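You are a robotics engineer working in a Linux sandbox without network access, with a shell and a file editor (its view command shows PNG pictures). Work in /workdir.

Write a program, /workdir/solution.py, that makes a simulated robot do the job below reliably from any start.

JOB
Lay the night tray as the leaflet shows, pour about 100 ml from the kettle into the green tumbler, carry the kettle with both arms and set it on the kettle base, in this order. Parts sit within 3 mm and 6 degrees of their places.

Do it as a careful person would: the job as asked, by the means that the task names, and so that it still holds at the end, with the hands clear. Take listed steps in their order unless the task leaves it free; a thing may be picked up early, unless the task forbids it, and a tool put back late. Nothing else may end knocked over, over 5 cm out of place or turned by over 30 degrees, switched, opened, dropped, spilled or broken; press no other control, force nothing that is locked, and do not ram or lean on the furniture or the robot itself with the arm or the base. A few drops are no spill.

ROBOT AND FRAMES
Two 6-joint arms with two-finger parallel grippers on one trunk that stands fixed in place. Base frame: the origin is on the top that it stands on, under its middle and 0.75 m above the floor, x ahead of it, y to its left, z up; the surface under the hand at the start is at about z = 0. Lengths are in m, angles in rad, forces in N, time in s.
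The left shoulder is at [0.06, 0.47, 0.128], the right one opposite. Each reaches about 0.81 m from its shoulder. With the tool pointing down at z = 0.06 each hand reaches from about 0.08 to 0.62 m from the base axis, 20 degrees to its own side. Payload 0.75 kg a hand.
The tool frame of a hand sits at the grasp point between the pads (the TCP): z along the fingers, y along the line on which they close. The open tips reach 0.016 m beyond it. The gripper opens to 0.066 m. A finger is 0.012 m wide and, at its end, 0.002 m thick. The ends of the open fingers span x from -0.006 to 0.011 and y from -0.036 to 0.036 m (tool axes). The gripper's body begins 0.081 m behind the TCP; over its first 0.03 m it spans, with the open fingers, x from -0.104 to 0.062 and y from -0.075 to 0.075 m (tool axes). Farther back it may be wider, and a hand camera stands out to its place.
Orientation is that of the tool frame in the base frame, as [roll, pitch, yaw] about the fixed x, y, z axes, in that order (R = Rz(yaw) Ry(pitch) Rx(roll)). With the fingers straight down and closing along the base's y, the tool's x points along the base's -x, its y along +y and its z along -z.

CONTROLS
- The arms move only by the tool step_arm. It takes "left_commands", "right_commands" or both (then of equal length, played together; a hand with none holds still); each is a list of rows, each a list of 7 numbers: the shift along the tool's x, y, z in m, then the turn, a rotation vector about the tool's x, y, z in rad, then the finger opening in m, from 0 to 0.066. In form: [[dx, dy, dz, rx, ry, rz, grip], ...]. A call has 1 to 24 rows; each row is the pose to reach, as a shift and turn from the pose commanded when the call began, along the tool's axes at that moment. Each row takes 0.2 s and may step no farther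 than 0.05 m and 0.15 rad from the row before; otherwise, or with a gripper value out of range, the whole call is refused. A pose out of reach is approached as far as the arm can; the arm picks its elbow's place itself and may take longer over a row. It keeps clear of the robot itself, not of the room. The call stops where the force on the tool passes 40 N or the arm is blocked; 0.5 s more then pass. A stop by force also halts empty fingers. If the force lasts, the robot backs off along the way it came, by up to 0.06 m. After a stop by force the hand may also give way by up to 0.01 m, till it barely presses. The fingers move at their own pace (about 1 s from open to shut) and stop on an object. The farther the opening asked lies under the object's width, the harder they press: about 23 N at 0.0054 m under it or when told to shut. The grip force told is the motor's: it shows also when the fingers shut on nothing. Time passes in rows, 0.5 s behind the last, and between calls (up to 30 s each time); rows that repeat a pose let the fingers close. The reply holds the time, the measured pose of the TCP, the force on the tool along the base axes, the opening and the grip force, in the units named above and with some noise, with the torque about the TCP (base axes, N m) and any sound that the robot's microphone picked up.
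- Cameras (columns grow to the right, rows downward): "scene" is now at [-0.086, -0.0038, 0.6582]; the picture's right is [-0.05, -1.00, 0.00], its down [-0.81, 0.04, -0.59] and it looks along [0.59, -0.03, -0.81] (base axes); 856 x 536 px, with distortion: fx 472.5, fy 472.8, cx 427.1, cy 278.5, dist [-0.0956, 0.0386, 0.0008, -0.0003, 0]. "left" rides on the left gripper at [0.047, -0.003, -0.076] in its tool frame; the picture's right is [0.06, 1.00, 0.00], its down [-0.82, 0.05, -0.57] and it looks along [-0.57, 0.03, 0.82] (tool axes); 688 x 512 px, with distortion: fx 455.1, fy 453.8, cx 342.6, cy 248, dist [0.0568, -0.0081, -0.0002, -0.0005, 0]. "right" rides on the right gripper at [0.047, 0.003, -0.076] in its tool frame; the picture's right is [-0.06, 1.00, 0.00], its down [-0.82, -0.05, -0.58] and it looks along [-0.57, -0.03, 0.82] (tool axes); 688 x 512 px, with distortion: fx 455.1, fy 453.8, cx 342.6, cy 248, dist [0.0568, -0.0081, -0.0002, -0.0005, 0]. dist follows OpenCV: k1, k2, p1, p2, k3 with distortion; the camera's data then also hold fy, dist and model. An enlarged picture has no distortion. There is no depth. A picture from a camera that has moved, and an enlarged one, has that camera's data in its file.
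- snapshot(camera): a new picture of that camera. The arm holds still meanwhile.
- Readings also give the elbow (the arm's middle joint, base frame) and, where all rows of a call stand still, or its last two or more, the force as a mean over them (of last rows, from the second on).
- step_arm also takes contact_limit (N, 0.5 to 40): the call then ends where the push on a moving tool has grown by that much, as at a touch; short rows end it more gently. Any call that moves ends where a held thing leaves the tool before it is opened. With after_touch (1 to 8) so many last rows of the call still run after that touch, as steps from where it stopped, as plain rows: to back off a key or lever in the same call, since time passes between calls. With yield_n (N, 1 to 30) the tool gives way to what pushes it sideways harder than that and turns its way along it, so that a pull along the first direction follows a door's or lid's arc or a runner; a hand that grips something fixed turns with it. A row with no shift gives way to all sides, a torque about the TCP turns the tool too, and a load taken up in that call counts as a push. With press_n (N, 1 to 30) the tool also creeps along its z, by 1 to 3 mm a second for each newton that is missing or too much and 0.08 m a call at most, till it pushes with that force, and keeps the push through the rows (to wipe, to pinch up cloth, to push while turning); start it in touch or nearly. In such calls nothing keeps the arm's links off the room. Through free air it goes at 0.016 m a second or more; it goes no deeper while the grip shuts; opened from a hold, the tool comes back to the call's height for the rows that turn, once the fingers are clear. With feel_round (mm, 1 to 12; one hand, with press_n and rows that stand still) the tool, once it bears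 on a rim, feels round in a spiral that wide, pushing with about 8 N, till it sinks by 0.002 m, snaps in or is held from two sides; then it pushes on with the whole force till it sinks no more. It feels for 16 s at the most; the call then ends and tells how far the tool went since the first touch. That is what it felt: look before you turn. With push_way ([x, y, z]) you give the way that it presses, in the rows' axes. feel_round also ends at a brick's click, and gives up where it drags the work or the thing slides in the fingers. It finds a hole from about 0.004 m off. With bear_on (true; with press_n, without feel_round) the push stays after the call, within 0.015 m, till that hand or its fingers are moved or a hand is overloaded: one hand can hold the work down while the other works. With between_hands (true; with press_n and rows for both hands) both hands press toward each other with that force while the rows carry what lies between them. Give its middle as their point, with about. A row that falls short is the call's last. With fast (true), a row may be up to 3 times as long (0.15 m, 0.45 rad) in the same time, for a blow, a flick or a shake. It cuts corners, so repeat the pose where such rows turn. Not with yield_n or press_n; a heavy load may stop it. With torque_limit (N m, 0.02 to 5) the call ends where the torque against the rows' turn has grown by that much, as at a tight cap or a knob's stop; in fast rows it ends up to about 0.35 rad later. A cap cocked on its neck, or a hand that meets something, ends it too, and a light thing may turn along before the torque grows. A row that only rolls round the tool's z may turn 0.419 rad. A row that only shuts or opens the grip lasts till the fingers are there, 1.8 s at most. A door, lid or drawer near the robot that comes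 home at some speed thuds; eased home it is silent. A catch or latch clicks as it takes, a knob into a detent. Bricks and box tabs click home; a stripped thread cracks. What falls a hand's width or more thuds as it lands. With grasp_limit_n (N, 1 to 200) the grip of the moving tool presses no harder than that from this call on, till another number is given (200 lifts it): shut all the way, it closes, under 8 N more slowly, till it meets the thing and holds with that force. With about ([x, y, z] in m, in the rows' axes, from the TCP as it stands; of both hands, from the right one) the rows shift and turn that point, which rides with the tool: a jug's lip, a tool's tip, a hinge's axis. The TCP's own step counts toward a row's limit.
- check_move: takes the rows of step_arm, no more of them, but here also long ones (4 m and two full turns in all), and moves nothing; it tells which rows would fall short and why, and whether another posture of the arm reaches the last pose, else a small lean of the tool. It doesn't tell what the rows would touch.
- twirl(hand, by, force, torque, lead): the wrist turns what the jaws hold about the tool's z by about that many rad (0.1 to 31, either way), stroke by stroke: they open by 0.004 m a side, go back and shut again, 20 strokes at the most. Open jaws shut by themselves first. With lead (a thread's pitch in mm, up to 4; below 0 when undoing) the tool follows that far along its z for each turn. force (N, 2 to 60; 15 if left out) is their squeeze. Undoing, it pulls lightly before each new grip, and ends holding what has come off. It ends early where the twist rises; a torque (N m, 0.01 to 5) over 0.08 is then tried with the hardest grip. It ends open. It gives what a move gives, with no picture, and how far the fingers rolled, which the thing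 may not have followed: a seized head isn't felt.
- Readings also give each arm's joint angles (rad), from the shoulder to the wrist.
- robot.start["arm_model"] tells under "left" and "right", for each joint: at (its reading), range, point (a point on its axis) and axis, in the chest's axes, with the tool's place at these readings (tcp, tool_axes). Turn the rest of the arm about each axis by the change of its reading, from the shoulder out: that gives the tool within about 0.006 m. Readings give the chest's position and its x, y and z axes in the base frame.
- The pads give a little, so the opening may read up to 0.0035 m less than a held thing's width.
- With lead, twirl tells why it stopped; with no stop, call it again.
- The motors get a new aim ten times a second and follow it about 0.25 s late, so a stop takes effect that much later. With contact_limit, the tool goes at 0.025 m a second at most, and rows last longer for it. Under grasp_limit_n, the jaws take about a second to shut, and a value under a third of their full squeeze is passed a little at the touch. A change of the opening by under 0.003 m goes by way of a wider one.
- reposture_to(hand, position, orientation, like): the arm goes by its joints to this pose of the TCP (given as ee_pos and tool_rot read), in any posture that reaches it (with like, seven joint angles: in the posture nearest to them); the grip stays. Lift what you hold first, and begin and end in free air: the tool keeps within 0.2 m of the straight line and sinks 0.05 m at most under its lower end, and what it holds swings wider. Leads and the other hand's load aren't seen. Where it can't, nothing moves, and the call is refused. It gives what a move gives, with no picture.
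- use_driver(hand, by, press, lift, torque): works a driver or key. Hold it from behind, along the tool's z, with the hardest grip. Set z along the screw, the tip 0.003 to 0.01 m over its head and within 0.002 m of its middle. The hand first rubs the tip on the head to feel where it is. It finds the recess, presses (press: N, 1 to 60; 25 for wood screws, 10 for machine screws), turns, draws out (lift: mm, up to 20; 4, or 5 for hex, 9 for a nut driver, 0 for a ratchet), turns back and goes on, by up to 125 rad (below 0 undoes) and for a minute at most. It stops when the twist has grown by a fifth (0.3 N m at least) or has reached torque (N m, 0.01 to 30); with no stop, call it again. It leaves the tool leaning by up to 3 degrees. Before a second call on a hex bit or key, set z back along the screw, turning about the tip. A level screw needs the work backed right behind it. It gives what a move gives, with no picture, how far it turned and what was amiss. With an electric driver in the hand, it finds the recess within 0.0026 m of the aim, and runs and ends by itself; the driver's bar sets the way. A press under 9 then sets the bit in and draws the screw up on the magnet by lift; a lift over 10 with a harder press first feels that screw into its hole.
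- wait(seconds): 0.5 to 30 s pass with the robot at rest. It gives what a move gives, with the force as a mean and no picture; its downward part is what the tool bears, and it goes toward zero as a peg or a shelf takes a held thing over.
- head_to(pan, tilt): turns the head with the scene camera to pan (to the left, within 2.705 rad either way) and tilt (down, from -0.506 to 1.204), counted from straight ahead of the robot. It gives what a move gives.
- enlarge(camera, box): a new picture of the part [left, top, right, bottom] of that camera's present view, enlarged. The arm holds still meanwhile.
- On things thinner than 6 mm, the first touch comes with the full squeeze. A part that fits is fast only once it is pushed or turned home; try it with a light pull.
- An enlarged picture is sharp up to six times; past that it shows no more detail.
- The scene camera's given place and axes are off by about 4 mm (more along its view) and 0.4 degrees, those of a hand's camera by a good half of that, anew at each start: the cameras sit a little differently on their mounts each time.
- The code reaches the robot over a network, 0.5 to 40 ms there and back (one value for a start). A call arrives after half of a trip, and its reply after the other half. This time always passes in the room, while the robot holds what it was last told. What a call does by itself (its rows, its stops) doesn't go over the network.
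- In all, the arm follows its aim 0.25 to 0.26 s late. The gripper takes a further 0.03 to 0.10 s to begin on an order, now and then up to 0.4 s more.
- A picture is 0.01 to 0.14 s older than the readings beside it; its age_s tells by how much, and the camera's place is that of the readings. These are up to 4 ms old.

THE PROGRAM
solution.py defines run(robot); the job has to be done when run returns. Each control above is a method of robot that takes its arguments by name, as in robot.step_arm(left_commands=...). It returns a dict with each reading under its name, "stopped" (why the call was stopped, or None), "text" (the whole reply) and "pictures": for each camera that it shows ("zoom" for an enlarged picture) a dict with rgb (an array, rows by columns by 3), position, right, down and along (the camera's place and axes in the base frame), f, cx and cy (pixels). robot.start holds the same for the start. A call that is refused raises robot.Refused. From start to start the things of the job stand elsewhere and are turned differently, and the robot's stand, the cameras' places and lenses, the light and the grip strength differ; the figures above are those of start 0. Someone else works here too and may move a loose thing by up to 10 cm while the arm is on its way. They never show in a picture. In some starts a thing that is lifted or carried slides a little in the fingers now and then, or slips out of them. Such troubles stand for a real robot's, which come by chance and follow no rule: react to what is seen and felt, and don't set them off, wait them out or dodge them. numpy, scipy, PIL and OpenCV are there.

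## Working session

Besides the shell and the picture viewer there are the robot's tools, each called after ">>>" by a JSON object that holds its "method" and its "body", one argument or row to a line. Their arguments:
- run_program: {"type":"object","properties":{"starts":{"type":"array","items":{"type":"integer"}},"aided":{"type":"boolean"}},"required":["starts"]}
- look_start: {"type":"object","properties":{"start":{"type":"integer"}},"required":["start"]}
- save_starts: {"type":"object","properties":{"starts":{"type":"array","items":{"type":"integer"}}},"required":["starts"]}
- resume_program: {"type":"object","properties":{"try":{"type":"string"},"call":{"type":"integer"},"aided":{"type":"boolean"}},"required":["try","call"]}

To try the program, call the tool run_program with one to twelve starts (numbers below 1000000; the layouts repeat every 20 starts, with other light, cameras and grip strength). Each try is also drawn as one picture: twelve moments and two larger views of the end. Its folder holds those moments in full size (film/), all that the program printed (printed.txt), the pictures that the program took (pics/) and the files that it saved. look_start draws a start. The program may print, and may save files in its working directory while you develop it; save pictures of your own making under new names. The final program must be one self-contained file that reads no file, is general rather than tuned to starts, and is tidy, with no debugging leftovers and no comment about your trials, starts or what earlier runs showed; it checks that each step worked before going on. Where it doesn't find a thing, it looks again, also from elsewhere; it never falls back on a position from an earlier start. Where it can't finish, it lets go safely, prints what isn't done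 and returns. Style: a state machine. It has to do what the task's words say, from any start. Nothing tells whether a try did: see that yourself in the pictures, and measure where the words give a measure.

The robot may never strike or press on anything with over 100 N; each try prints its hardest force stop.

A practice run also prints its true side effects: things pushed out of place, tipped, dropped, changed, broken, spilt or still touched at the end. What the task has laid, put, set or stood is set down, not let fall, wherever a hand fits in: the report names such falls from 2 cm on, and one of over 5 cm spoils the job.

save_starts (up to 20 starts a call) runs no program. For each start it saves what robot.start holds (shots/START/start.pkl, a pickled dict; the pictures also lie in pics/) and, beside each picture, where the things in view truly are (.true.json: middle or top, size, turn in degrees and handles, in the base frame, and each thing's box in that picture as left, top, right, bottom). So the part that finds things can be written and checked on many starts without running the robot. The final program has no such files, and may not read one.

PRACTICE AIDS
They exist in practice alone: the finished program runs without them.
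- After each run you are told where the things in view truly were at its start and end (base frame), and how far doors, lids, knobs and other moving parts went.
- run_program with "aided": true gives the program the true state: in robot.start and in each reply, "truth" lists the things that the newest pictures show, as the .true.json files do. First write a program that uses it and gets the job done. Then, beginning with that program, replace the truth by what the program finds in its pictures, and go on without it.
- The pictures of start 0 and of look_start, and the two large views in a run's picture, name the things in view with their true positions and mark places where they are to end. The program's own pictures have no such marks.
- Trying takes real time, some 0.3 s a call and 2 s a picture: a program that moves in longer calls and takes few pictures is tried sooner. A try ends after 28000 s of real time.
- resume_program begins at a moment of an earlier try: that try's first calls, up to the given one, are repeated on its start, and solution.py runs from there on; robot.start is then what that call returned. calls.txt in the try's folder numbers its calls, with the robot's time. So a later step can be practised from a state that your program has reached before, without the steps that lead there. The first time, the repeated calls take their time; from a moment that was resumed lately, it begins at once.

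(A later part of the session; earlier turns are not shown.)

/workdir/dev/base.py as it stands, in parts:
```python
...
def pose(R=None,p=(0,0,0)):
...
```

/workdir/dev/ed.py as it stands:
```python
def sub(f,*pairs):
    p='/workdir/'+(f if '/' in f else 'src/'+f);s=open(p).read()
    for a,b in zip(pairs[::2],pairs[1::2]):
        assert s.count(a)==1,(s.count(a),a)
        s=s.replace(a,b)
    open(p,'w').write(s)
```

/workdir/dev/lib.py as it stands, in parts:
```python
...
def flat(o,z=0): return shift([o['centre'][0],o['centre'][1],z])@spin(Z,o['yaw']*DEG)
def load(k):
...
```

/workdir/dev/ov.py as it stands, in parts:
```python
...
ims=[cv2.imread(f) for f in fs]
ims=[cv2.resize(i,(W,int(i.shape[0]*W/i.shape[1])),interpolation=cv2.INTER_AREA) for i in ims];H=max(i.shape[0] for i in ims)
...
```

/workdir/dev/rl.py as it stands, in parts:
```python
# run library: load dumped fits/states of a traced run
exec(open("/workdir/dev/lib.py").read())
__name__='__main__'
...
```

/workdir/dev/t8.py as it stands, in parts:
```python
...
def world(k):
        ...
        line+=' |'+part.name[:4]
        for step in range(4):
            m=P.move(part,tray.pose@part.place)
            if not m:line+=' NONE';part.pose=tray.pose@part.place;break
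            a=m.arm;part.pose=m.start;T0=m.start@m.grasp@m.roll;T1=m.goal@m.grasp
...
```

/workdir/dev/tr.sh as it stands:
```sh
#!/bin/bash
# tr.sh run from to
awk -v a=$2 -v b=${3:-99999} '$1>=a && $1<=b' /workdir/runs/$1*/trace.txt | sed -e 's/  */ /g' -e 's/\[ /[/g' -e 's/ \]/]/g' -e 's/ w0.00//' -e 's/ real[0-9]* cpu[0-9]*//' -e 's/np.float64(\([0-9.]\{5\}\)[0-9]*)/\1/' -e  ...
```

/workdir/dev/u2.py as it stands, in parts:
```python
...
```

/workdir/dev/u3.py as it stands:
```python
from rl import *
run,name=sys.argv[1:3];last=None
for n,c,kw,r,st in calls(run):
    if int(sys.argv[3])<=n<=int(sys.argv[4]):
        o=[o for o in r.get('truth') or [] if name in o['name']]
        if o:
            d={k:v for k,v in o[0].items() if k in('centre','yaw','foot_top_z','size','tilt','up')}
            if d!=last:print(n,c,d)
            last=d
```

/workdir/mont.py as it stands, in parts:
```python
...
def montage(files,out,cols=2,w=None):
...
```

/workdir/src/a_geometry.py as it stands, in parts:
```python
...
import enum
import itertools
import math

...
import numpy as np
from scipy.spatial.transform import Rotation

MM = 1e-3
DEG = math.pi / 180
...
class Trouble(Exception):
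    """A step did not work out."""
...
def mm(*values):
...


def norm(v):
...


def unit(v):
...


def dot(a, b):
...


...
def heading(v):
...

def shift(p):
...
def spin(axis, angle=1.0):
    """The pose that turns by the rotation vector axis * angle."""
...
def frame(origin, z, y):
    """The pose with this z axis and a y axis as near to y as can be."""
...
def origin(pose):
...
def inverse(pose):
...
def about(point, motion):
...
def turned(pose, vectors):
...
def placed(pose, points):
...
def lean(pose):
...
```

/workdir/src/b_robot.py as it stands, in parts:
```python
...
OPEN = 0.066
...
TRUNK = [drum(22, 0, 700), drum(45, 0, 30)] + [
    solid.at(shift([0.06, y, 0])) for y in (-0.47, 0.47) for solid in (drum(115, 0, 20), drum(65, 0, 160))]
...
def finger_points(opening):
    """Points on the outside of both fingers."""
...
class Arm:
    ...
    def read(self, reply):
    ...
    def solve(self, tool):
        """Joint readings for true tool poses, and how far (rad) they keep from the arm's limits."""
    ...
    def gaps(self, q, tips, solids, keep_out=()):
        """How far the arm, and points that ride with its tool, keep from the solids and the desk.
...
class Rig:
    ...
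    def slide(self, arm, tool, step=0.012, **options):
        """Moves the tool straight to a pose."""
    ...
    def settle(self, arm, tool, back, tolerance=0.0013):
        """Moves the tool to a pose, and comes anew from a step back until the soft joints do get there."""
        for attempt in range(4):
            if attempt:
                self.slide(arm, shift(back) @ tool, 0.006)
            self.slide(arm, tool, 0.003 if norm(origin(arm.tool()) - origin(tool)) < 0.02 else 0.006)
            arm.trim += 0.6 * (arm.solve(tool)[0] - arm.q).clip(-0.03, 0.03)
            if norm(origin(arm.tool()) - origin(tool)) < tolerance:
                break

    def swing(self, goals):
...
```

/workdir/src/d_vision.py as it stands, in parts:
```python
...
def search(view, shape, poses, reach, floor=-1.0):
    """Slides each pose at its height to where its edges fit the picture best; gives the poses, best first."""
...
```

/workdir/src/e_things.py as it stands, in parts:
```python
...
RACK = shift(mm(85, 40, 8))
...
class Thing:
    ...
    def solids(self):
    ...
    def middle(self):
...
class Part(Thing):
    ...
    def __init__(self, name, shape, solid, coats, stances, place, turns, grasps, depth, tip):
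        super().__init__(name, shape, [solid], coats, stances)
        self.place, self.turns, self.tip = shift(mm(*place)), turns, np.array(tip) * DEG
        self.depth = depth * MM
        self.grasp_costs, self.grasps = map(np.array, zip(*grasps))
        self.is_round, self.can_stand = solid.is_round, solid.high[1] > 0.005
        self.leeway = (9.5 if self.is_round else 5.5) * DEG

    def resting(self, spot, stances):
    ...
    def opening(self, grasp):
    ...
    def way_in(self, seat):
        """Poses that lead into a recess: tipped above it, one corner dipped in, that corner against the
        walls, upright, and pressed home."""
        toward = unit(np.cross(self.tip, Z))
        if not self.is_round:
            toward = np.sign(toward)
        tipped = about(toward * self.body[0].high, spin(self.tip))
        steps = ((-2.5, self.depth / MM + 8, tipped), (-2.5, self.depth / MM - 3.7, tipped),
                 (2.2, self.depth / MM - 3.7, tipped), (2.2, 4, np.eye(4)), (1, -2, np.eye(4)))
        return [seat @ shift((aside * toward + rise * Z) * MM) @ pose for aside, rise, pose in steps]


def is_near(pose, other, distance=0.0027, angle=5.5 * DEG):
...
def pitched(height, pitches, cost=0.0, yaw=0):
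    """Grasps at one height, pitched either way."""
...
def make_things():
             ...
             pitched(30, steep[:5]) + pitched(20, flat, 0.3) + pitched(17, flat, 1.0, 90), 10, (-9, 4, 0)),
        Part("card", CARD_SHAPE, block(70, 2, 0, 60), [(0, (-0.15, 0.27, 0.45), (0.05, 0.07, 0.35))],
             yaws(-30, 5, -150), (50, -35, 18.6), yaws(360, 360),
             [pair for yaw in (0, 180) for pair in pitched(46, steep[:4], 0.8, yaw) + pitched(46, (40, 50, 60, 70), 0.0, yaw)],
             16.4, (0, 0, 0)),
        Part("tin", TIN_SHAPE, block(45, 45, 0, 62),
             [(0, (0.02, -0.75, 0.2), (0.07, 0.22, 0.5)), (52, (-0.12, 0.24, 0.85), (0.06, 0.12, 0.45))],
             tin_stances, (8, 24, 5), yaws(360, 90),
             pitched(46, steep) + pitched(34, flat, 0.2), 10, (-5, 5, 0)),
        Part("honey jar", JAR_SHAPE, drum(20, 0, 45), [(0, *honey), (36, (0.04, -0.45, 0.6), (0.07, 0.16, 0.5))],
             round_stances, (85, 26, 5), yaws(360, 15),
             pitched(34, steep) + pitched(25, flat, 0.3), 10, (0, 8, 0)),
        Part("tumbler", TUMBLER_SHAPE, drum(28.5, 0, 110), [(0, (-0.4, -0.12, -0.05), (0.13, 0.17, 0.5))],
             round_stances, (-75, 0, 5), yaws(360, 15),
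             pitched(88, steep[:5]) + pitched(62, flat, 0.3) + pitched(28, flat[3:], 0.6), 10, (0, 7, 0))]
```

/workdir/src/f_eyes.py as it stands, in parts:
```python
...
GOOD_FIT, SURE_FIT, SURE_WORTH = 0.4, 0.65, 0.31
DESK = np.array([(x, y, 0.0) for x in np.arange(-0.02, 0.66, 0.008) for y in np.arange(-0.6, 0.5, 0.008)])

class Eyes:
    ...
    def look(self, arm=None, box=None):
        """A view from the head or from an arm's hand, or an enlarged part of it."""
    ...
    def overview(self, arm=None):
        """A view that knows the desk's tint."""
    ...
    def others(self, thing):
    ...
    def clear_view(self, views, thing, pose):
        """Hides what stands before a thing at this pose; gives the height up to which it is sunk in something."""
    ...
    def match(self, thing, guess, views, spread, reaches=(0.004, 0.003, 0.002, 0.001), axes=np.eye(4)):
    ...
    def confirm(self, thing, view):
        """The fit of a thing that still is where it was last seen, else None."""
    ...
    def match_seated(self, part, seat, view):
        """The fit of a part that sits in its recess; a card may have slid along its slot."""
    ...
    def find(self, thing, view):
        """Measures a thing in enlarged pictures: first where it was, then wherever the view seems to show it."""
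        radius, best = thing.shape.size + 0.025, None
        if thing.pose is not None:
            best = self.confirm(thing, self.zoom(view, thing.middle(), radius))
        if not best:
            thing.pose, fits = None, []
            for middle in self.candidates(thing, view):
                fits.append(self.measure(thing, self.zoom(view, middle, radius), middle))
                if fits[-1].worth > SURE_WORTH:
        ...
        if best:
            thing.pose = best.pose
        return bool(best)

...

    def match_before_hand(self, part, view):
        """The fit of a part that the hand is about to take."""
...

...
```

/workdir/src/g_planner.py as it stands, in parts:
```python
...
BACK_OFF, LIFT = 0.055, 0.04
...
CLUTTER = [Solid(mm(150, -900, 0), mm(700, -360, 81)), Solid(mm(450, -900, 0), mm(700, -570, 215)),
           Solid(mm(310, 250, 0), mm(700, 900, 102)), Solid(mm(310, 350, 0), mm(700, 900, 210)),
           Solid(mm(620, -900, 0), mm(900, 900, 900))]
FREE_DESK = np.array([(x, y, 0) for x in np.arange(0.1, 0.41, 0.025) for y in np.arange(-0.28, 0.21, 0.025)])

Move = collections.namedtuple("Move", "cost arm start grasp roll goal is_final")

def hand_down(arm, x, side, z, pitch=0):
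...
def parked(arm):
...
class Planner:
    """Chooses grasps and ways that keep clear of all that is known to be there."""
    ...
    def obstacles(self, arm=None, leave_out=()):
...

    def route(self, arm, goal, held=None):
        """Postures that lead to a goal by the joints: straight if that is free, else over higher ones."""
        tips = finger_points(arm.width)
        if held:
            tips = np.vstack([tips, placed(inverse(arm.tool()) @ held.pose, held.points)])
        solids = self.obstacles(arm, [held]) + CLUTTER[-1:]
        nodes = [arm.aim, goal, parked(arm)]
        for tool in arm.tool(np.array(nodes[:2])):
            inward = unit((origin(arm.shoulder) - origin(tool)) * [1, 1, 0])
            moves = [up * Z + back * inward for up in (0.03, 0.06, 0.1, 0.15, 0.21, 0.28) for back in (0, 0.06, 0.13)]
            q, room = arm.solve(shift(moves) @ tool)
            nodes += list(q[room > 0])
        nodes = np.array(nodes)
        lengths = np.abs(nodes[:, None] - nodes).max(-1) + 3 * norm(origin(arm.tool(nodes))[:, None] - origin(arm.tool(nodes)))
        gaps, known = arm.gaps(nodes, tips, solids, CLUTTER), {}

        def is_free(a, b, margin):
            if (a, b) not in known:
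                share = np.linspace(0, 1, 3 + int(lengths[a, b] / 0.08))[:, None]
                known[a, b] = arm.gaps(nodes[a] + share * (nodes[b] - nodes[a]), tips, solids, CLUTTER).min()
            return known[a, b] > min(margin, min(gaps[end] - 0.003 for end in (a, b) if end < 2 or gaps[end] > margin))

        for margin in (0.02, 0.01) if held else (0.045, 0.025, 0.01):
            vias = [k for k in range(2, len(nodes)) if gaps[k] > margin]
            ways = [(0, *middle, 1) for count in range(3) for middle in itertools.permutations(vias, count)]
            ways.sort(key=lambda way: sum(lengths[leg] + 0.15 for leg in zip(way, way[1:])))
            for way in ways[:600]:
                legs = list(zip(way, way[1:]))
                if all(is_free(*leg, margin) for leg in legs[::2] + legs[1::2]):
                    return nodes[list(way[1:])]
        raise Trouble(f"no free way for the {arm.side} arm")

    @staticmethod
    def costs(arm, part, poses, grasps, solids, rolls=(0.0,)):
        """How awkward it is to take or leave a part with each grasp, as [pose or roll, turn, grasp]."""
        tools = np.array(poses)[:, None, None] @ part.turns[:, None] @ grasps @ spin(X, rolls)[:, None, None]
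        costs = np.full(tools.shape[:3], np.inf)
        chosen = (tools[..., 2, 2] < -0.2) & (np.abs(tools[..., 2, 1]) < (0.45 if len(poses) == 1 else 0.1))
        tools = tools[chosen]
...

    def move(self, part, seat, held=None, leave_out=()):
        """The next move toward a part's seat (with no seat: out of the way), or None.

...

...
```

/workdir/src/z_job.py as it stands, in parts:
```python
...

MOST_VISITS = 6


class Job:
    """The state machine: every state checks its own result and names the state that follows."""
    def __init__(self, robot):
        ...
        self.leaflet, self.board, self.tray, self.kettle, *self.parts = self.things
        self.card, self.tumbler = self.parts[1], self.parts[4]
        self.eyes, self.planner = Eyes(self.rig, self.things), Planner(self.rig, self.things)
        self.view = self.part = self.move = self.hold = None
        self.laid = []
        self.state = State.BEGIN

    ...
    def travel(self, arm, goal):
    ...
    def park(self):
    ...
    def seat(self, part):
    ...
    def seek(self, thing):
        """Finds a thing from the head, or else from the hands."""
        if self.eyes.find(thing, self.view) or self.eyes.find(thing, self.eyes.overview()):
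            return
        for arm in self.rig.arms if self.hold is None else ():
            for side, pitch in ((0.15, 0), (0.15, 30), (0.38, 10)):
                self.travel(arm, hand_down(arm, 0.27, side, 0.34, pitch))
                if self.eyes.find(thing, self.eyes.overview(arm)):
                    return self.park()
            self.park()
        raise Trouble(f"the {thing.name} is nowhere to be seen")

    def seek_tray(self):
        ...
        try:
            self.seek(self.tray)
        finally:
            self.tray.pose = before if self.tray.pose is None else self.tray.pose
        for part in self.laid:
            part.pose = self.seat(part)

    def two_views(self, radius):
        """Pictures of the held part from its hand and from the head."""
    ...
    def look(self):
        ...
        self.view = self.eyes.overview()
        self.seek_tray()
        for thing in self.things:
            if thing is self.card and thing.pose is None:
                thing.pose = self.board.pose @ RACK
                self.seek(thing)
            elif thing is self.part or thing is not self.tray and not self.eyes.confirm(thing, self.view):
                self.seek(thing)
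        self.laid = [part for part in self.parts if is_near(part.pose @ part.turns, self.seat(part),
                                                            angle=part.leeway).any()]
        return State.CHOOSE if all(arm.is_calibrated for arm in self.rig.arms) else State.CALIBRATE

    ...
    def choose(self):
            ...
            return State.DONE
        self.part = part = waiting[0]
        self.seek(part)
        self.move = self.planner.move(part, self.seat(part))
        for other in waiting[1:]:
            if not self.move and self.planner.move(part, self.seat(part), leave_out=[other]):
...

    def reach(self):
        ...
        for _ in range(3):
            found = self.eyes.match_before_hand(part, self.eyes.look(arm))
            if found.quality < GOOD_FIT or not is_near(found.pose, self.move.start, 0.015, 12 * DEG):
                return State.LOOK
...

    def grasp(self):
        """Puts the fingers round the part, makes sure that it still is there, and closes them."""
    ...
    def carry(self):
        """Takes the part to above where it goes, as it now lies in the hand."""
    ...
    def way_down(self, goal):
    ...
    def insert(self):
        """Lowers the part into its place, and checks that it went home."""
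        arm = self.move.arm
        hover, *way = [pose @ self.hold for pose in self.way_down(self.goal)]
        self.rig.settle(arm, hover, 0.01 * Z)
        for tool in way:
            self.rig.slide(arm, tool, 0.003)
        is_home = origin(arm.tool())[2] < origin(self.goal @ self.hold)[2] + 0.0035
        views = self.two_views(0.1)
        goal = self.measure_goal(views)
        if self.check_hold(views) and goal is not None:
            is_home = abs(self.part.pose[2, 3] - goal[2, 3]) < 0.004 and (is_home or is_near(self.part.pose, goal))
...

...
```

```bash
cd /workdir && python - <<'EOF'
import sys;sys.path.insert(0,'/workdir/dev')
from ed import sub
s=open('/workdir/src/f_eyes.py').read()
i=s.index('    def match_before_hand')
s=s[:i]+'''    def match_before_hand(self, part, view, head):
        """The fit of a part that the hand is about to take; the head could not well tell how far off it is."""
        guesses = list(shift(np.outer(mm(0, 7, -7, 14), unit(part.middle() - origin(head.pose)))) @ part.pose)
        guesses += search(view, part.shape, [part.pose], 0.012, self.clear_view([view], part, part.pose))
        fits = [self.match(part, guess, [view], ([0.004, 0.004, 0.002], 0.06), (0.005, 0.003, 0.002, 0.001)) for guess in guesses]
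        return max(fits, key=lambda found: found.quality - 5 * norm(origin(found.pose) - origin(part.pose)))

    def match_held(self, part, arm, views):
        """The fit of a part between the fingers, where it may have slid down or swung."""
        tool, spread, swings = arm.tool(), ([0.004, 0.001, 0.004], [0.015, 0.08, 0.015]), (0, -8, 8, -17, 17, -28, 28, -42, 42)
        if not part.can_stand:  # the fingers hide most of a card from the head
            views, spread, swings = views[:1], ([0.003, 0.0005, 0.003], [0.005, 0.04, 0.005]), swings[:1]
        found = self.match(part, part.pose, views, spread, axes=tool)
        if found.quality < SURE_FIT + 0.05:
            guesses = [shift(mm(0, 0, -drop)) @ about(origin(tool), spin(tool[:3, 1], angle * DEG)) @ part.pose
                       for angle in swings for drop in (0, 5, 10, 15, 21, -5)]
            guesses.sort(key=lambda guess: -self.match(part, guess, views, spread, (0.004,), tool).quality)
            other = max((self.match(part, guess, views, spread, axes=tool) for guess in guesses[:6]),
                        key=lambda other: other.quality)
            if other.quality > found.quality + 0.06 and other.seen > 0.7 * found.seen:
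                found = other
        return found
'''
open('/workdir/src/f_eyes.py','w').write(s)
sub('f_eyes.py','''            thing.pose = best.pose
        return bool(best)''','''            thing.pose = best.pose
        return best''','''DESK = np.array([(x, y, 0.0) for x in np.arange(-0.02, 0.66, 0.008) for y in np.arange(-0.6, 0.5, 0.008)])''',
'''DESK = np.array([(x, y, 0.0) for x in np.arange(0.0, 0.63, 0.008) for y in np.arange(-0.5, 0.38, 0.008)])''')
sub('b_robot.py','''        """Moves the tool to a pose, and comes anew from a step back until the soft joints do get there."""''',
'''        """Moves the tool to a pose, and comes anew from a step back until it no longer ends off to one side."""''',
'''            arm.trim += 0.6 * (arm.solve(tool)[0] - arm.q).clip(-0.03, 0.03)
            if norm(origin(arm.tool()) - origin(tool)) < tolerance:
                break
''','''            miss = origin(arm.tool()) - origin(tool)
            short = unit(back) * dot(miss, unit(back))
            arm.trim += 0.6 * (arm.solve(shift(short) @ tool)[0] - arm.q).clip(-0.03, 0.03)
            if norm(miss - short) < tolerance:
                break
''')
sub('z_job.py','''        """Finds a thing from the head, or else from the hands."""
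        if self.eyes.find(thing, self.view) or self.eyes.find(thing, self.eyes.overview()):
            return
''','''        """Finds a thing from the head, or else from the hands; gives the view that it was measured in."""
        found = self.eyes.find(thing, self.view) or self.eyes.find(thing, self.eyes.overview())
''','''        for arm in self.rig.arms if self.hold is None else ():
            for side, pitch in ((0.15, 0), (0.15, 30), (0.38, 10)):
                self.travel(arm, hand_down(arm, 0.27, side, 0.34, pitch))
                if self.eyes.find(thing, self.eyes.overview(arm)):
                    return self.park()
            self.park()
        raise Trouble(f"the {thing.name} is nowhere to be seen")
''','''        for arm, (side, pitch) in itertools.product(self.rig.arms, ((0.15, 0), (0.15, 30), (0.38, 10))):
            if not found and self.hold is None:
                self.travel(arm, hand_down(arm, 0.27, side, 0.34, pitch))
                found = self.eyes.find(thing, self.eyes.overview(arm))
                self.park()
        if not found:
            raise Trouble(f"the {thing.name} is nowhere to be seen")
        return found.views[0]
''','''        try:
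            self.seek(self.tray)
        finally:
            self.tray.pose = before if self.tray.pose is None else self.tray.pose
        for part in self.laid:
            part.pose = self.seat(part)
''','''        try:
            view = self.seek(self.tray)
        finally:
            self.tray.pose = before if self.tray.pose is None else self.tray.pose
        for part in self.laid:
            part.pose = self.seat(part)
        return view

    def check_seats(self, view):
        """Strikes off the laid parts that do not sit right; gives those that the view has shown."""
        shown = []
        for part in list(self.laid):
            found = self.eyes.match_seated(part, self.seat(part), view)
            is_hidden = found.seen < 4 * part.shape.size or part is self.holder and self.card in self.laid
            if is_hidden or found.quality > SEATED_FIT:
                shown.append(part)
            if part is self.card and found.quality > SEATED_FIT:
                part.pose = found.pose
            if part not in shown or abs(placed(inverse(self.seat(part)), origin(part.pose))[0]) > CARD_LEEWAY:
                self.laid.remove(part)
        return shown
''','''        self.seek_tray()
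        for thing in self.things:
            if thing is self.card and thing.pose is None:
                thing.pose = self.board.pose @ RACK
                self.seek(thing)
            elif thing is self.part or thing is not self.tray and not self.eyes.confirm(thing, self.view):
                self.seek(thing)
        self.laid = [part for part in self.parts if is_near(part.pose @ part.turns, self.seat(part),
                                                            angle=part.leeway).any()]
''','''        self.on_tray = self.check_seats(self.seek_tray())
        for thing in self.things:
            if thing is self.card and thing.pose is None:
                thing.pose = self.board.pose @ RACK
            if thing not in [self.tray, *self.on_tray] and not self.eyes.confirm(thing, self.view):
                self.seek(thing)
''','''        self.card, self.tumbler = self.parts[1], self.parts[4]
''','''        self.holder, self.card, self.tumbler = self.parts[0], self.parts[1], self.parts[4]
''','''        self.laid = []
''','''        self.laid, self.on_tray = [], []
''','''        self.seek(part)
        self.move = self.planner.move(part, self.seat(part))
''','''        if part not in self.on_tray:
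            self.seek(part)
        self.move = self.planner.move(part, self.seat(part))
''','''match_before_hand(part, self.eyes.look(arm))
            if found.quality < GOOD_FIT or not is_near(found.pose, self.move.start, 0.015, 12 * DEG):''','''match_before_hand(part, self.eyes.look(arm), self.view)
            if found.quality < GOOD_FIT or not is_near(found.pose, self.move.start, 0.018, 12 * DEG):''',
'''        hover, *way = [pose @ self.hold for pose in self.way_down(self.goal)]
        self.rig.settle(arm, hover, 0.01 * Z)
        for tool in way:
            self.rig.slide(arm, tool, 0.003)
''','''        hover, *way = [pose @ self.hold for pose in self.way_down(self.goal)]
        self.rig.settle(arm, hover, 0.01 * Z)
        if self.part is self.card:  # nothing guides it along the slot
            self.rig.settle(arm, way[-1], 0.01 * Z, 0.001)
        else:
            for tool in way:
                self.rig.slide(arm, tool, 0.003)
''','''MOST_VISITS = 6
''','''MOST_VISITS = 6
SEATED_FIT = 0.34
CARD_LEEWAY = 0.0018
''')
sub('e_things.py','''        self.leeway = (9.5 if self.is_round else 5.5) * DEG
''','','''(2.2, self.depth / MM - 3.7, tipped), (2.2, 4, np.eye(4)), (1, -2, np.eye(4)))''','''(2, self.depth / MM - 3.7, tipped), (1.6, 4, np.eye(4)), (0.6, -2.5, np.eye(4)))''')
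EOF
cat > dev/t9.py <<'EOF'
from t8 import *
def why(k,idx,at_seat=False,top=5):
    rig,things=world(k);P=Planner(rig,things);tray=things[2];part=things[4+idx]
    for p in things[4:4+idx]:p.pose=tray.pose@p.place
    explain(rig,things,part,tray.pose@part.place if at_seat else part.pose,top)
def explain(rig,things,part,pose,top=5):
    named=[(t.name,s) for t in things if t is not part for s in t.solids()]+[('trunk',s) for s in TRUNK];out=[]
    for a in rig.arms:
        tools=(pose@part.turns[:,None]@part.grasps).reshape(-1,4,4)
        for i,T in enumerate(tools):
            if T[2,2]>-.2 or abs(T[2,1])>.5:continue
            q,room=a.solve(np.array([T,T@shift(-.4*BACK_OFF*Z),T@shift(-BACK_OFF*Z),shift(LIFT*Z)@T]));tips=finger_points(part.opening(part.grasps[i%len(part.grasps)]))
            g=[(a.gaps(q,tips,[]).min(),'desk'),(room.min()/10,f'room{room.argmin()} q{q[room.argmin()].round(1)}'),(.06-np.abs(q-q[0]).max()/10,'jump')]
            if room.min()>-.3:g+=[(a.gaps(q,tips,[s]).min()+1e-6,n) for n,s in named]+[(a.gaps(q,tips,[],[s]).min()+1e-6,f'clut{j}') for j,s in enumerate(CLUTTER)]
            g.sort();out.append((g[0][0],a.side,i%len(part.grasps),f'lean{180-lean(T)/DEG:.0f} hd{heading(T[:3,2])/DEG:.0f}',[(round(x*1e3,1),n) for x,n in g[:2]]))
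    out.sort(key=lambda o:-o[0]);print('==',part.name,(placed(pose,part.shape.middle)*1e3).round())
    for side in('left','right'):
      for o in [o for o in out if o[1]==side][:top//2+1]:print('  ',*o[1:])
if __name__=='__main__':
    np.set_printoptions(legacy='1.25')
    for a in sys.argv[1:]:why(*map(int,a.split(',')))
EOF
python dev/t9.py 11,1 11,1,1 19,2; python dev/t8.py 11 14 19
```

```text
== card [ 307. -321.   38.]
   left 7 lean70 hd-90 [(-58.4, 'room3 q[-1.2  1.3  0.2 -0.7  0.6  0.8]'), (16.4, 'desk')]
   left 29 lean70 hd-90 [(-58.4, 'room3 q[-1.2  1.3  0.2 -0.7  0.6 -2.3]'), (-30.4, 'desk')]
   left 8 lean60 hd-90 [(-74.4, 'room3 q[-1.2  1.3  0.2 -0.5  0.7  0.6]'), (30.7, 'desk')]
   right 3 lean0 hd177 [(15.9, 'board'), (29.9, 'board')]
   right 18 lean0 hd177 [(15.9, 'board'), (29.9, 'board')]
   right 5 lean20 hd91 [(15.5, 'board'), (18.3, 'clut0')]
== card [267. 106.  49.]
   left 27 lean50 hd-5 [(15.7, 'tray'), (16.3, 'card holder')]
   left 26 lean40 hd-5 [(14.8, 'card holder'), (34.8, 'tray')]
   left 8 lean60 hd-5 [(13.8, 'card holder'), (29.0, 'tray')]
   right 9 lean50 hd-5 [(-7.3, 'room2 q[ 1.5  1.1  0.4 -0.9  1.7  1.6]'), (4.0, 'trunk')]
   right 27 lean50 hd-5 [(-7.3, 'room2 q[ 1.5  1.1  0.4 -0.9  1.7 -1.6]'), (4.0, 'trunk')]
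   right 10 lean40 hd-5 [(-12.2, 'room3 q[ 1.4  1.2  0.2 -0.7  1.7  1.4]'), (11.6, 'card holder')]
== tin [ 387. -107.   23.]
   left 2 lean49 hd-136 [(-53.5, 'room2 q[-0.7  1.3  0.2 -0.9  1.7 -1.6]'), (-8.5, 'desk')]
   left 10 lean49 hd-136 [(-53.5, 'room2 q[-0.7  1.3  0.2 -0.9  1.7  1.6]'), (4.4, 'desk')]
   left 3 lean59 hd-136 [(-53.8, 'room2 q[-0.7  1.3  0.2 -1.   1.7 -1.5]'), (-33.0, 'desk')]
   right 25 lean16 hd42 [(-12.6, 'honey jar'), (-8.6, 'tumbler')]
   right 26 lean31 hd42 [(-12.8, 'tumbler'), (-11.4, 'honey jar')]
   right 16 lean16 hd42 [(-12.9, 'honey jar'), (-3.5, 'tumbler')]
11 v6 v6 |card l2.6(15R,0;122) |card NONE |tin l1.5(30,30;121) |hone l2.9(30,30;121) |tumb r5.8(7,0L;211) l2.3(50,40;121) 4
14 v6 v6 |card r2.7(10,10;131) |card r2.1(20,20;121) |tin l0.7(0,0;121) |hone l1.4(0,0;121X) |tumb l0.7(10,10;121) 4
19 v6 v6 |card r2.1(0,0;121) |card r1.8(10,10;131) |tin NONE |hone r1.3(0,0;121) |tumb l0.8(20,20;121) 4
```

```bash
cd /workdir && python - <<'EOF'
import sys;sys.path.insert(0,'/workdir/dev')
from ed import sub
sub('z_job.py','''        self.move = self.planner.move(part, self.seat(part))
        for other in waiting[1:]:
            if not self.move and self.planner.move(part, self.seat(part), leave_out=[other]):
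                self.part, self.move = other, self.planner.move(other, None)
''','''        self.part, self.move = self.planner.next_move(part, self.seat(part), waiting[1:])
''','''        self.part = part = waiting[0]
''','''        part = waiting[0]
''')
sub('g_planner.py','''    def move(self, part, seat, held=None, leave_out=()):''','''    def next_move(self, part, seat, others):
        """The part and its next move; or, if others hem it in, one of them and its move out of the way."""
        move = self.move(part, seat)
        crowds = (crowd for count in (1, 2, 3) for crowd in itertools.combinations(others, count))
        for crowd in () if move else crowds:
            if self.move(part, seat, leave_out=crowd):
                moves = [(other, self.move(other, None)) for other in crowd]
                if any(move for _, move in moves):
                    return min((pair for pair in moves if pair[1]), key=lambda pair: pair[1].cost)
        return part, move

    def move(self, part, seat, held=None, leave_out=()):''')
sub('dev/t8.py','''        for step in range(4):
            m=P.move(part,tray.pose@part.place)
''','''        wanted=part
        for step in range(6):
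            part,m=P.next_move(wanted,tray.pose@wanted.place,things[things.index(wanted)+1:])
            if part is not wanted:line+=' ['+part.name[:3]+']'
''')
EOF
python dev/t8.py 19; cat > dev/u7.py <<'EOF'
from t8 import *
rig,things=world(14);P=Planner(rig,things);tray=things[2]
for p in things[4:7]:p.pose=tray.pose@p.place
part=things[7];m=P.move(part,tray.pose@part.place);a=m.arm;part.pose=m.goal;a.width=part.opening(m.grasp);a.q=a.aim=a.solve(m.goal@m.grasp@shift(-BACK_OFF*Z))[0]
print(a.q,origin(a.tool()),a.solve(a.tool())[1])
named=[(t.name,s) for t in things for s in t.solids()]+[('trunk',s) for s in TRUNK]
tips=finger_points(a.width)
for s in np.linspace(0,.5,6):
    q=a.q+s*(parked(a)-a.q);print(s,sorted([(round(float(a.gaps(q,tips,[x]))*1e3),n) for n,x in named]+[(round(float(a.gaps(q,tips,[],[x]))*1e3),'clut') for x in CLUTTER])[:3])
EOF
python dev/u7.py
```

```text
19 v6 v6 |card r2.1(0,0;121) |card r1.8(10,10;131) |tin NONE |hone r1.3(0,0;121) |tumb l0.8(20,20;121) 8
[-1.0254  0.3995  1.4673 -0.      1.2748 -0.048 ] [0.2979 0.078  0.094 ] 0.7804788080446793
0.0 [(27, 'card'), (29, 'honey jar'), (33, 'tin')]
0.1 [(46, 'tin'), (53, 'card'), (62, 'honey jar')]
0.2 [(67, 'kettle'), (77, 'trunk'), (78, 'tin')]
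0.30000000000000004 [(83, 'trunk'), (87, 'kettle'), (89, 'kettle')]
0.4 [(87, 'trunk'), (89, 'kettle'), (98, 'kettle')]
0.5 [(90, 'trunk'), (100, 'board'), (100, 'board')]
```

```bash
cd /workdir && cat > dev/u7.py <<'EOF'
from t9 import *
np.set_printoptions(legacy='1.25',precision=3)
rig,things=world(14);P=Planner(rig,things);tray=things[2]
for p in things[4:7]:p.pose=tray.pose@p.place
part=things[7];m=P.move(part,tray.pose@part.place);a=m.arm;goal=a.solve(m.start@m.grasp@shift(-BACK_OFF*Z))[0]
print(goal,origin(a.tool(goal)))
named=[(t.name,s) for t in things for s in t.solids()]+[('trunk',s) for s in TRUNK]
tips=finger_points(a.width)
for s in np.linspace(0,.5,4):
    q=goal+s*(parked(a)-goal);print(s,sorted([(round(float(a.gaps(q,tips,[x]))*1e3),n) for n,x in named]+[(round(float(a.gaps(q,tips,[],[x]))*1e3),'clut') for x in CLUTTER])[:3])
rig,things=world(19)
for t in things:print(t.name,(t.middle()*1e3).round(),round(lean(t.pose)/DEG),round(heading(t.pose[:3,2])/DEG))
tin=things[6];explain(rig,things[:4]+[tin],tin,tin.pose,7)
EOF
python dev/u7.py; python -c "
import cv2
a=cv2.imread('/workdir/shots/19/pics/000_scene.png');cv2.imwrite('/workdir/v/a.png',cv2.resize(cv2.convertScaleAbs(a[130:480,250:750],alpha=1.6),None,fx=1.5,fy=1.5))"
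```

```text
[-0.754  0.818  0.756  0.     1.567  0.224] [0.468 0.087 0.089]
0.0 [(9, 'kettle'), (14, 'kettle'), (31, 'honey jar')]
0.16666666666666666 [(-17, 'kettle'), (-14, 'kettle'), (36, 'kettle')]
0.3333333333333333 [(12, 'kettle'), (27, 'kettle'), (38, 'kettle')]
0.5 [(61, 'kettle'), (81, 'kettle'), (81, 'trunk')]
leaflet [ 486. -324.  139.] 0 18
board [ 265. -185.    4.] 0 119
tray [225. 111.   7.] 0 -148
kettle [481. 208. 115.] 0 -1
card holder [ 346. -366.   15.] 0 56
card [ 305. -271.   38.] 0 108
tin [ 387. -107.   23.] 89 43
honey jar [364. -60.  23.] 0 43
tumbler [265. -90.  63.] 0 123
== tin [ 387. -107.   23.]
   left 2 lean49 hd-136 [(-53.5, 'room2 q[-0.7  1.3  0.2 -0.9  1.7 -1.6]'), (-8.5, 'desk')]
   left 10 lean49 hd-136 [(-53.5, 'room2 q[-0.7  1.3  0.2 -0.9  1.7  1.6]'), (4.4, 'desk')]
   left 3 lean59 hd-136 [(-53.8, 'room2 q[-0.7  1.3  0.2 -1.   1.7 -1.5]'), (-33.0, 'desk')]
   left 9 lean59 hd-136 [(-53.8, 'room2 q[-0.7  1.3  0.2 -1.   1.7  1.6]'), (5.4, 'desk')]
   right 16 lean16 hd42 [(-1.3, 'leaflet'), (5.2, 'desk')]
   right 15 lean31 hd42 [(-2.1, 'leaflet'), (4.8, 'desk')]
   right 26 lean31 hd42 [(-3.6, 'leaflet'), (7.4, 'desk')]
   right 25 lean16 hd42 [(-3.6, 'leaflet'), (-2.0, 'room3 q[ 0.9  0.4  1.6 -0.   0.8 -3. ]')]
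```

View /workdir/v/a.png

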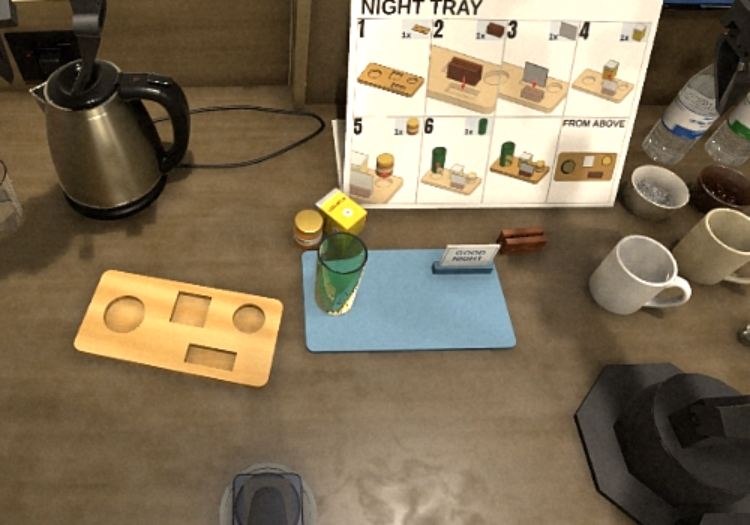

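```bash
cd /workdir && python - <<'EOF'
import sys;sys.path.insert(0,'/workdir/dev')
from ed import sub
s=open('/workdir/src/g_planner.py').read()
i=s.index('    def route(');j=s.index('    @staticmethod\n    def costs')
s=s[:i]+'''    def route(self, arm, goal, held=None):
        """Postures that lead to a goal by the joints: straight if that is free, else by way of others."""
        tips = finger_points(arm.width)
        if held:
            tips = np.vstack([tips, placed(inverse(arm.tool()) @ held.pose, held.points)])
        solids = self.obstacles(arm, [held]) + CLUTTER[-1:]
        nodes = [arm.aim, goal, parked(arm)]
        for tool in arm.tool(np.array(nodes[:2])):
            inward = frame(np.zeros(3), Z, (origin(arm.shoulder) - origin(tool)) * [1, 1, 0])
            q, room = arm.solve(shift(turned(inward, DETOURS)) @ tool)
            nodes += list(q[room > 0])
        nodes = np.array(nodes)
        tcps, gaps = origin(arm.tool(nodes)), arm.gaps(nodes, tips, solids, CLUTTER)
        lengths = np.abs(nodes[:, None] - nodes).max(-1) + 3 * norm(tcps[:, None] - tcps) + 0.15

        @functools.cache
        def least_gap(a, b):
            share = np.linspace(0, 1, 2 + int(lengths[a, b] / 0.06))[:, None]
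            return arm.gaps(nodes[a] + share * (nodes[b] - nodes[a]), tips, solids, CLUTTER).min()

        for margin in (0.025, 0.012, 0.005) if held else (0.045, 0.025, 0.012, 0.005):
            needs = np.minimum(margin, np.r_[gaps[:2] - 0.003, np.full(len(nodes) - 2, margin)])
            open_legs = lengths * np.outer(gaps > needs, gaps > needs)
            for _ in range(250):
                onward = dijkstra(open_legs, indices=1, return_predecessors=True)[1]
                if onward[0] < 0:
                    break
                way = [0]
                while way[-1] != 1:
                    way.append(onward[way[-1]])
                legs = sorted(zip(way, way[1:]), key=lambda leg: gaps[list(leg)].min())
                closed = next(((a, b) for a, b in legs if least_gap(a, b) < min(needs[a], needs[b])), None)
                if not closed:
                    return nodes[way[1:]]
                open_legs[closed] = open_legs[closed[::-1]] = 0
        raise Trouble(f"no free way for the {arm.side} arm")

'''+s[j:]
open('/workdir/src/g_planner.py','w').write(s)
sub('g_planner.py','''Move = collections''','''DETOURS = np.array([(aside, inward, up) for up in (0, 0.03, 0.07, 0.12, 0.19, 0.28)
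                    for aside, inward in ((0, 0), (0, 0.06), (0, 0.13), (0.07, 0.02), (-0.07, 0.02))][1:])

Move = collections''','''np.arange(-0.28, 0.21, 0.025)])

''','''np.arange(-0.28, 0.21, 0.025)])
''')
sub('a_geometry.py','import itertools\n','import functools\nimport itertools\n','from scipy.spatial','from scipy.sparse.csgraph import dijkstra\nfrom scipy.spatial')
sub('e_things.py','pitched(34, flat, 0.2), 10','pitched(34, flat, 0.2) + pitched(17, flat[1:6], 1.0), 10','pitched(25, flat, 0.3), 10','pitched(25, flat, 0.3) + pitched(14, flat[2:5], 1.0), 10')
sub('dev/t8.py',"            try:\n","            try:\n                n=[];a.width=OPEN\n")
EOF
python dev/t8.py 2>&1 | cut -c1-200
```

```text
0 v6 v6 |card l2.2(20,20;311) |card r2.1(20,20;121) |tin l0.6(0,0;131) |hone l5.7(31R,20;211) |tumb l0.7(10,10;121) 8
1 v6 v6 |card r1.6(1,0;121) |card r1.8(10,10;121) |tin l1.6(30,30;121) |hone r1.2(10,10;111) |tumb r5.4(6,0L;221) l2.4(50,40;131) 7
2 v6 v6 |card r2.8(12R,0;131) |card r1.6(0,0;131) |tin r1.4(15,20;121) |hone r1.1(0,0;222) |tumb l1.2(30,30;121) 6
3 v6 v6 |card r2.1(0,0;131) |card r1.6(0,0;131) |tin r1.1(10,10;121) |hone r1.2(14,0;122) |tumb l1.2(30,30;121) 5
4 v6 v6 |card r2.3(20,20;111) |card r2.1(20,20;111) |tin r3.0(10,20;131) l0.6(0,0;131) |hone l1.0(1,0;121) |tumb l0.6(10,10;121) 6
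5 v6 v6 |card r1.5(0,0;111) |card r2.1(0,0;111) |tin r1.2(0,0;121) |hone r1.1(0,0;111) |tumb r0.8(20,20;131) 5
6 v6 v6 |card r2.6(10,10;221) |card r1.8(10,10;111) |tin l1.1(20,20;121) |hone r1.2(10,10;121) |tumb l0.5(0,0;121) 4
7 v6 v6 |card r2.7(10,10;111) |card r2.1(20,20;121) |tin l1.5(20,20;111) |hone r1.4(10,20;111) |tumb l0.5(3,10;131) 4
8 v6 v6 |card r2.6(10,10;121) |card r1.8(9,10;121) |tin r2.8(0,0;121) l0.6(0,0;131) |hone r1.2(10,10;111) |tumb l3.4(52R,40;221) 8
9 v6 v6 |card r2.3(20,20;121) |card r2.1(20,20;121) |tin l1.1(10,10;221) |hone l1.0(0,0;131) |tumb l0.5(10,10;121) 5
10 v6 v6 |card r3.8(15R,10;121) |card r1.6(0,0;111) |tin r0.9(0,0;121) |hone r1.2(10,10;111) |tumb r1.2(30,30;121) 4
11 v6 v6 |card l2.6(15R,0;122) |card NONE |tin l1.5(30,30;121) |hone l2.9(30,30;121) |tumb r5.8(7,0L;211) l2.3(50,40;121) 5
12 v6 v6 |card r2.0(10,10;131) |card r1.6(0,0;111) |tin r1.4(19,20;111) |hone r1.2(10,10;111) |tumb l0.5(0,0;131) 5
13 v6 v6 |card r1.6(9,0;211) |card r1.7(0,0;111) |tin l0.6(0,0;131) |hone r1.2(0,0;111) |tumb r5.4(4,0L;111) r2.5(50,40;131) 6
14 v6 v6 |card r2.7(10,10;121) |card r2.1(20,20;121) |tin l0.7(0,0;131) |hone l1.4(0,0;231) |tumb l0.7(10,10;121) 5
15 v6 v6 |card r1.5(0,0;121) |card r1.6(0,0;131) |tin r1.2(6,20;111) |hone r1.1(0,0;232) |tumb l1.1(20,20;121) 5
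16 v6 v6 |card r1.5(0,0;111) |card r2.1(0,0;121) |tin r0.9(14,10;121) |hone r1.1(0,0;111) |tumb r0.6(10,10;131) 3
17 v6 v6 |card r5.5(23R,20;121) |card r2.1(20,20;111) |tin l0.9(10,10;131) |hone r7.8(3,0L;111) r3.4(40,50;231) |tumb l0.4(0,0;121) 12
18 v6 v6 |card r2.2(20,20;211) |card r2.1(20,20;131) |tin l1.0(10,10;111) |hone l1.0(0,0;121) |tumb l0.9(20,20;121) 5
19 v6 v6 |card r2.1(0,0;121) |card r1.8(10,10;131) |tin r12.6(33R,30L;121) r4.8(40,50;132) l0.8(0,0;211) |hone r1.3(0,0;131) |tumb l0.8(20,20;121) 14
```

```bash
cd /workdir
cat dev/e6.py | head -40; cat > dev/u8.py <<'EOF'
from lib import *
D=load('010_start9');print([(i,s['tag'],s['cam']) for i,s in enumerate(D['shots'])])
print([o for o in D['shots'][-1]['truth'] if 'tumbler' in o['name'] or o['name']=='kettle'])
S=[s for s in D['shots'] if s['cam']=='scene' and s['pic']['f']>1500]
ref=cv2.GaussianBlur(S[0]['pic']['rgb'].astype(np.float32),(0,0),2);ims=[];ds=[]
for s in S[::max(1,len(S)//7)][:8]:
    a=s['pic']['rgb'].astype(np.float32);d=np.log(cv2.GaussianBlur(a,(0,0),2)+4)-np.log(ref+4)
    ims.append(np.clip(a[:,250:620,::-1]*2.2,0,255).astype(np.uint8));ds.append(np.clip(128+300*d[:,250:620,::-1],0,255).astype(np.uint8));cv2.putText(ims[-1],str(s['tag']),(5,30),0,1,(0,255,255),2)
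montage(ims+ds,'v/a.png',len(ims),230)
EOF
python dev/u8.py
```

```text
K9=shift([.4835,.285,0])@spin(Z,-93*DEG);TR9=shift([.26,.16,0])@spin(Z,-90*DEG)
L9=shift([.512,-.275,0])@spin(Z,-math.pi/2)
SOL9=[block(250,120,0,15).at(TR9),block(45,45,0,62).at(shift([.464,.047,0])@spin(Z,31*DEG)),drum(20,0,45).at(shift([.157,.08,0])),
      block(420,60,0,282,0,30).at(L9@shift(mm(0,-96,0))@spin(X,-20*DEG)),drum(40,0,100).at(shift([.405,.444,0]))]
KS9=[s.at(K9) for s in KETTLE_BODY+KETTLE_HANDLE]
def safe(rig,goals,sol):
    for a,q in goals.items():
        p,r=a.body(a.aim+np.linspace(0,1,30)[:,None]*(q-a.aim),a.grip);c=clearance(p,sol,r).min();print('gap',a.side,round(c,3))
        assert c>.005
    rig.swing(goals)

def run(robot):
    D=pickle.load(open('/workdir/runs/009_start9/data.pkl','rb'));L=D['log'][-1]
    robot.start=dict(L['r']);rig=Rig(robot);g=Log(rig);load_cal(rig);g.scene=D['shots'][0]['pic']
    rim=placed(TR9,mm(-75,0,115));sol=SOL9+[drum(29,-110,0).at(shift(rim))]
    p=Pour(rig,K9,rim,sol)
    for a in rig.arms:
        d=L['arms'][a.side];a.told,a.aim,a.way,a.trim,a.grip=d['told'],d['aim'],d['way'],d['trim'],0.
    c=Carrier(rig,p.grips);c.kettle,c.tilt=L['want'],72*DEG
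    c.points=np.array([placed(inverse(L['felt']),origin(a.tool())) for a in rig.arms])
    for a,pt in zip(rig.arms,c.points):p.grips[a].pose[:3,3]=pt
    c.offsets=np.array([origin(a.tool(a.aim)) for a in rig.arms])-placed(c.kettle,c.points)
    Grip.at=lambda s,t:s.pose@spin(Y,s.pivot*(np.minimum(t,45*DEG)+1.5*np.maximum(t-72*DEG,0)))
    def step(T,t,tag,share=1.,**kw):
        c.move(T,t,share,**kw);F=c.felt();g.note(tag,want=T,felt=F)
        print(tag,'t%.1f'%rig.reply['clock'],'tilt %.1f felt %.1f'%(t/DEG,lean(F)/DEG),'miss',(c.misses()*1e3).round(0).ravel(),'off',(c.offsets*1e3).round(0).ravel(),[round(float(a.solve(a.tool(a.aim))[1]),2) for a in rig.arms],rig.reply['text'].split('head pan')[1][22:].replace('\n',' '))
    try:
        for th in np.arange(73,87,1.):
            step(p.pose(np.array(th*DEG)),th*DEG,'tilt');rig.wait(1);g.zoom(rim-[0,0,.04],.14,'t%d'%th,1)
            print('      ',[(k['tilt'],k['yaw']) for k in g.thing('kettle')],rig.reply['text'].split('head pan')[1][22:])
        for th in np.arange(85,60,-3.):step(p.pose(np.array(th*DEG)),th*DEG,'back',step=.004)
        g.zoom(rim-[0,0,.04],.14,'after',1)
    finally:g.save()
[(0, 't73', 'scene'), (1, 't74', 'scene'), (2, 't75', 'scene'), (3, 't76', 'scene'), (4, 't77', 'scene'), (5, 't78', 'scene'), (6, 't79', 'scene'), (7, 't80', 'scene'), (8, 't81', 'scene'), (9, 't82', 'scene'), (10, 't83', 'scene'), (11, 't84', 'scene'), (12, 't85', 'scene'), (13, 't86', 'scene')]
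[{'name': 'green tumbler', 'centre': [0.26, 0.234, 0.06], 'size': [0.059, 0.058, 0.11], 'yaw': -174.0, 'tilt': 0, 'foot_top_z': [0.005, 0.115]}, {'name': 'kettle', 'centre': [0.301, 0.157, 0.243], 'size': [0.211, 0.156, 0.185], 'yaw': -81.0, 'tilt': 87, 'foot_top_z': [0.131, 0.354], 'handles': [[0.293, 0.169, 0.338]]}]
```

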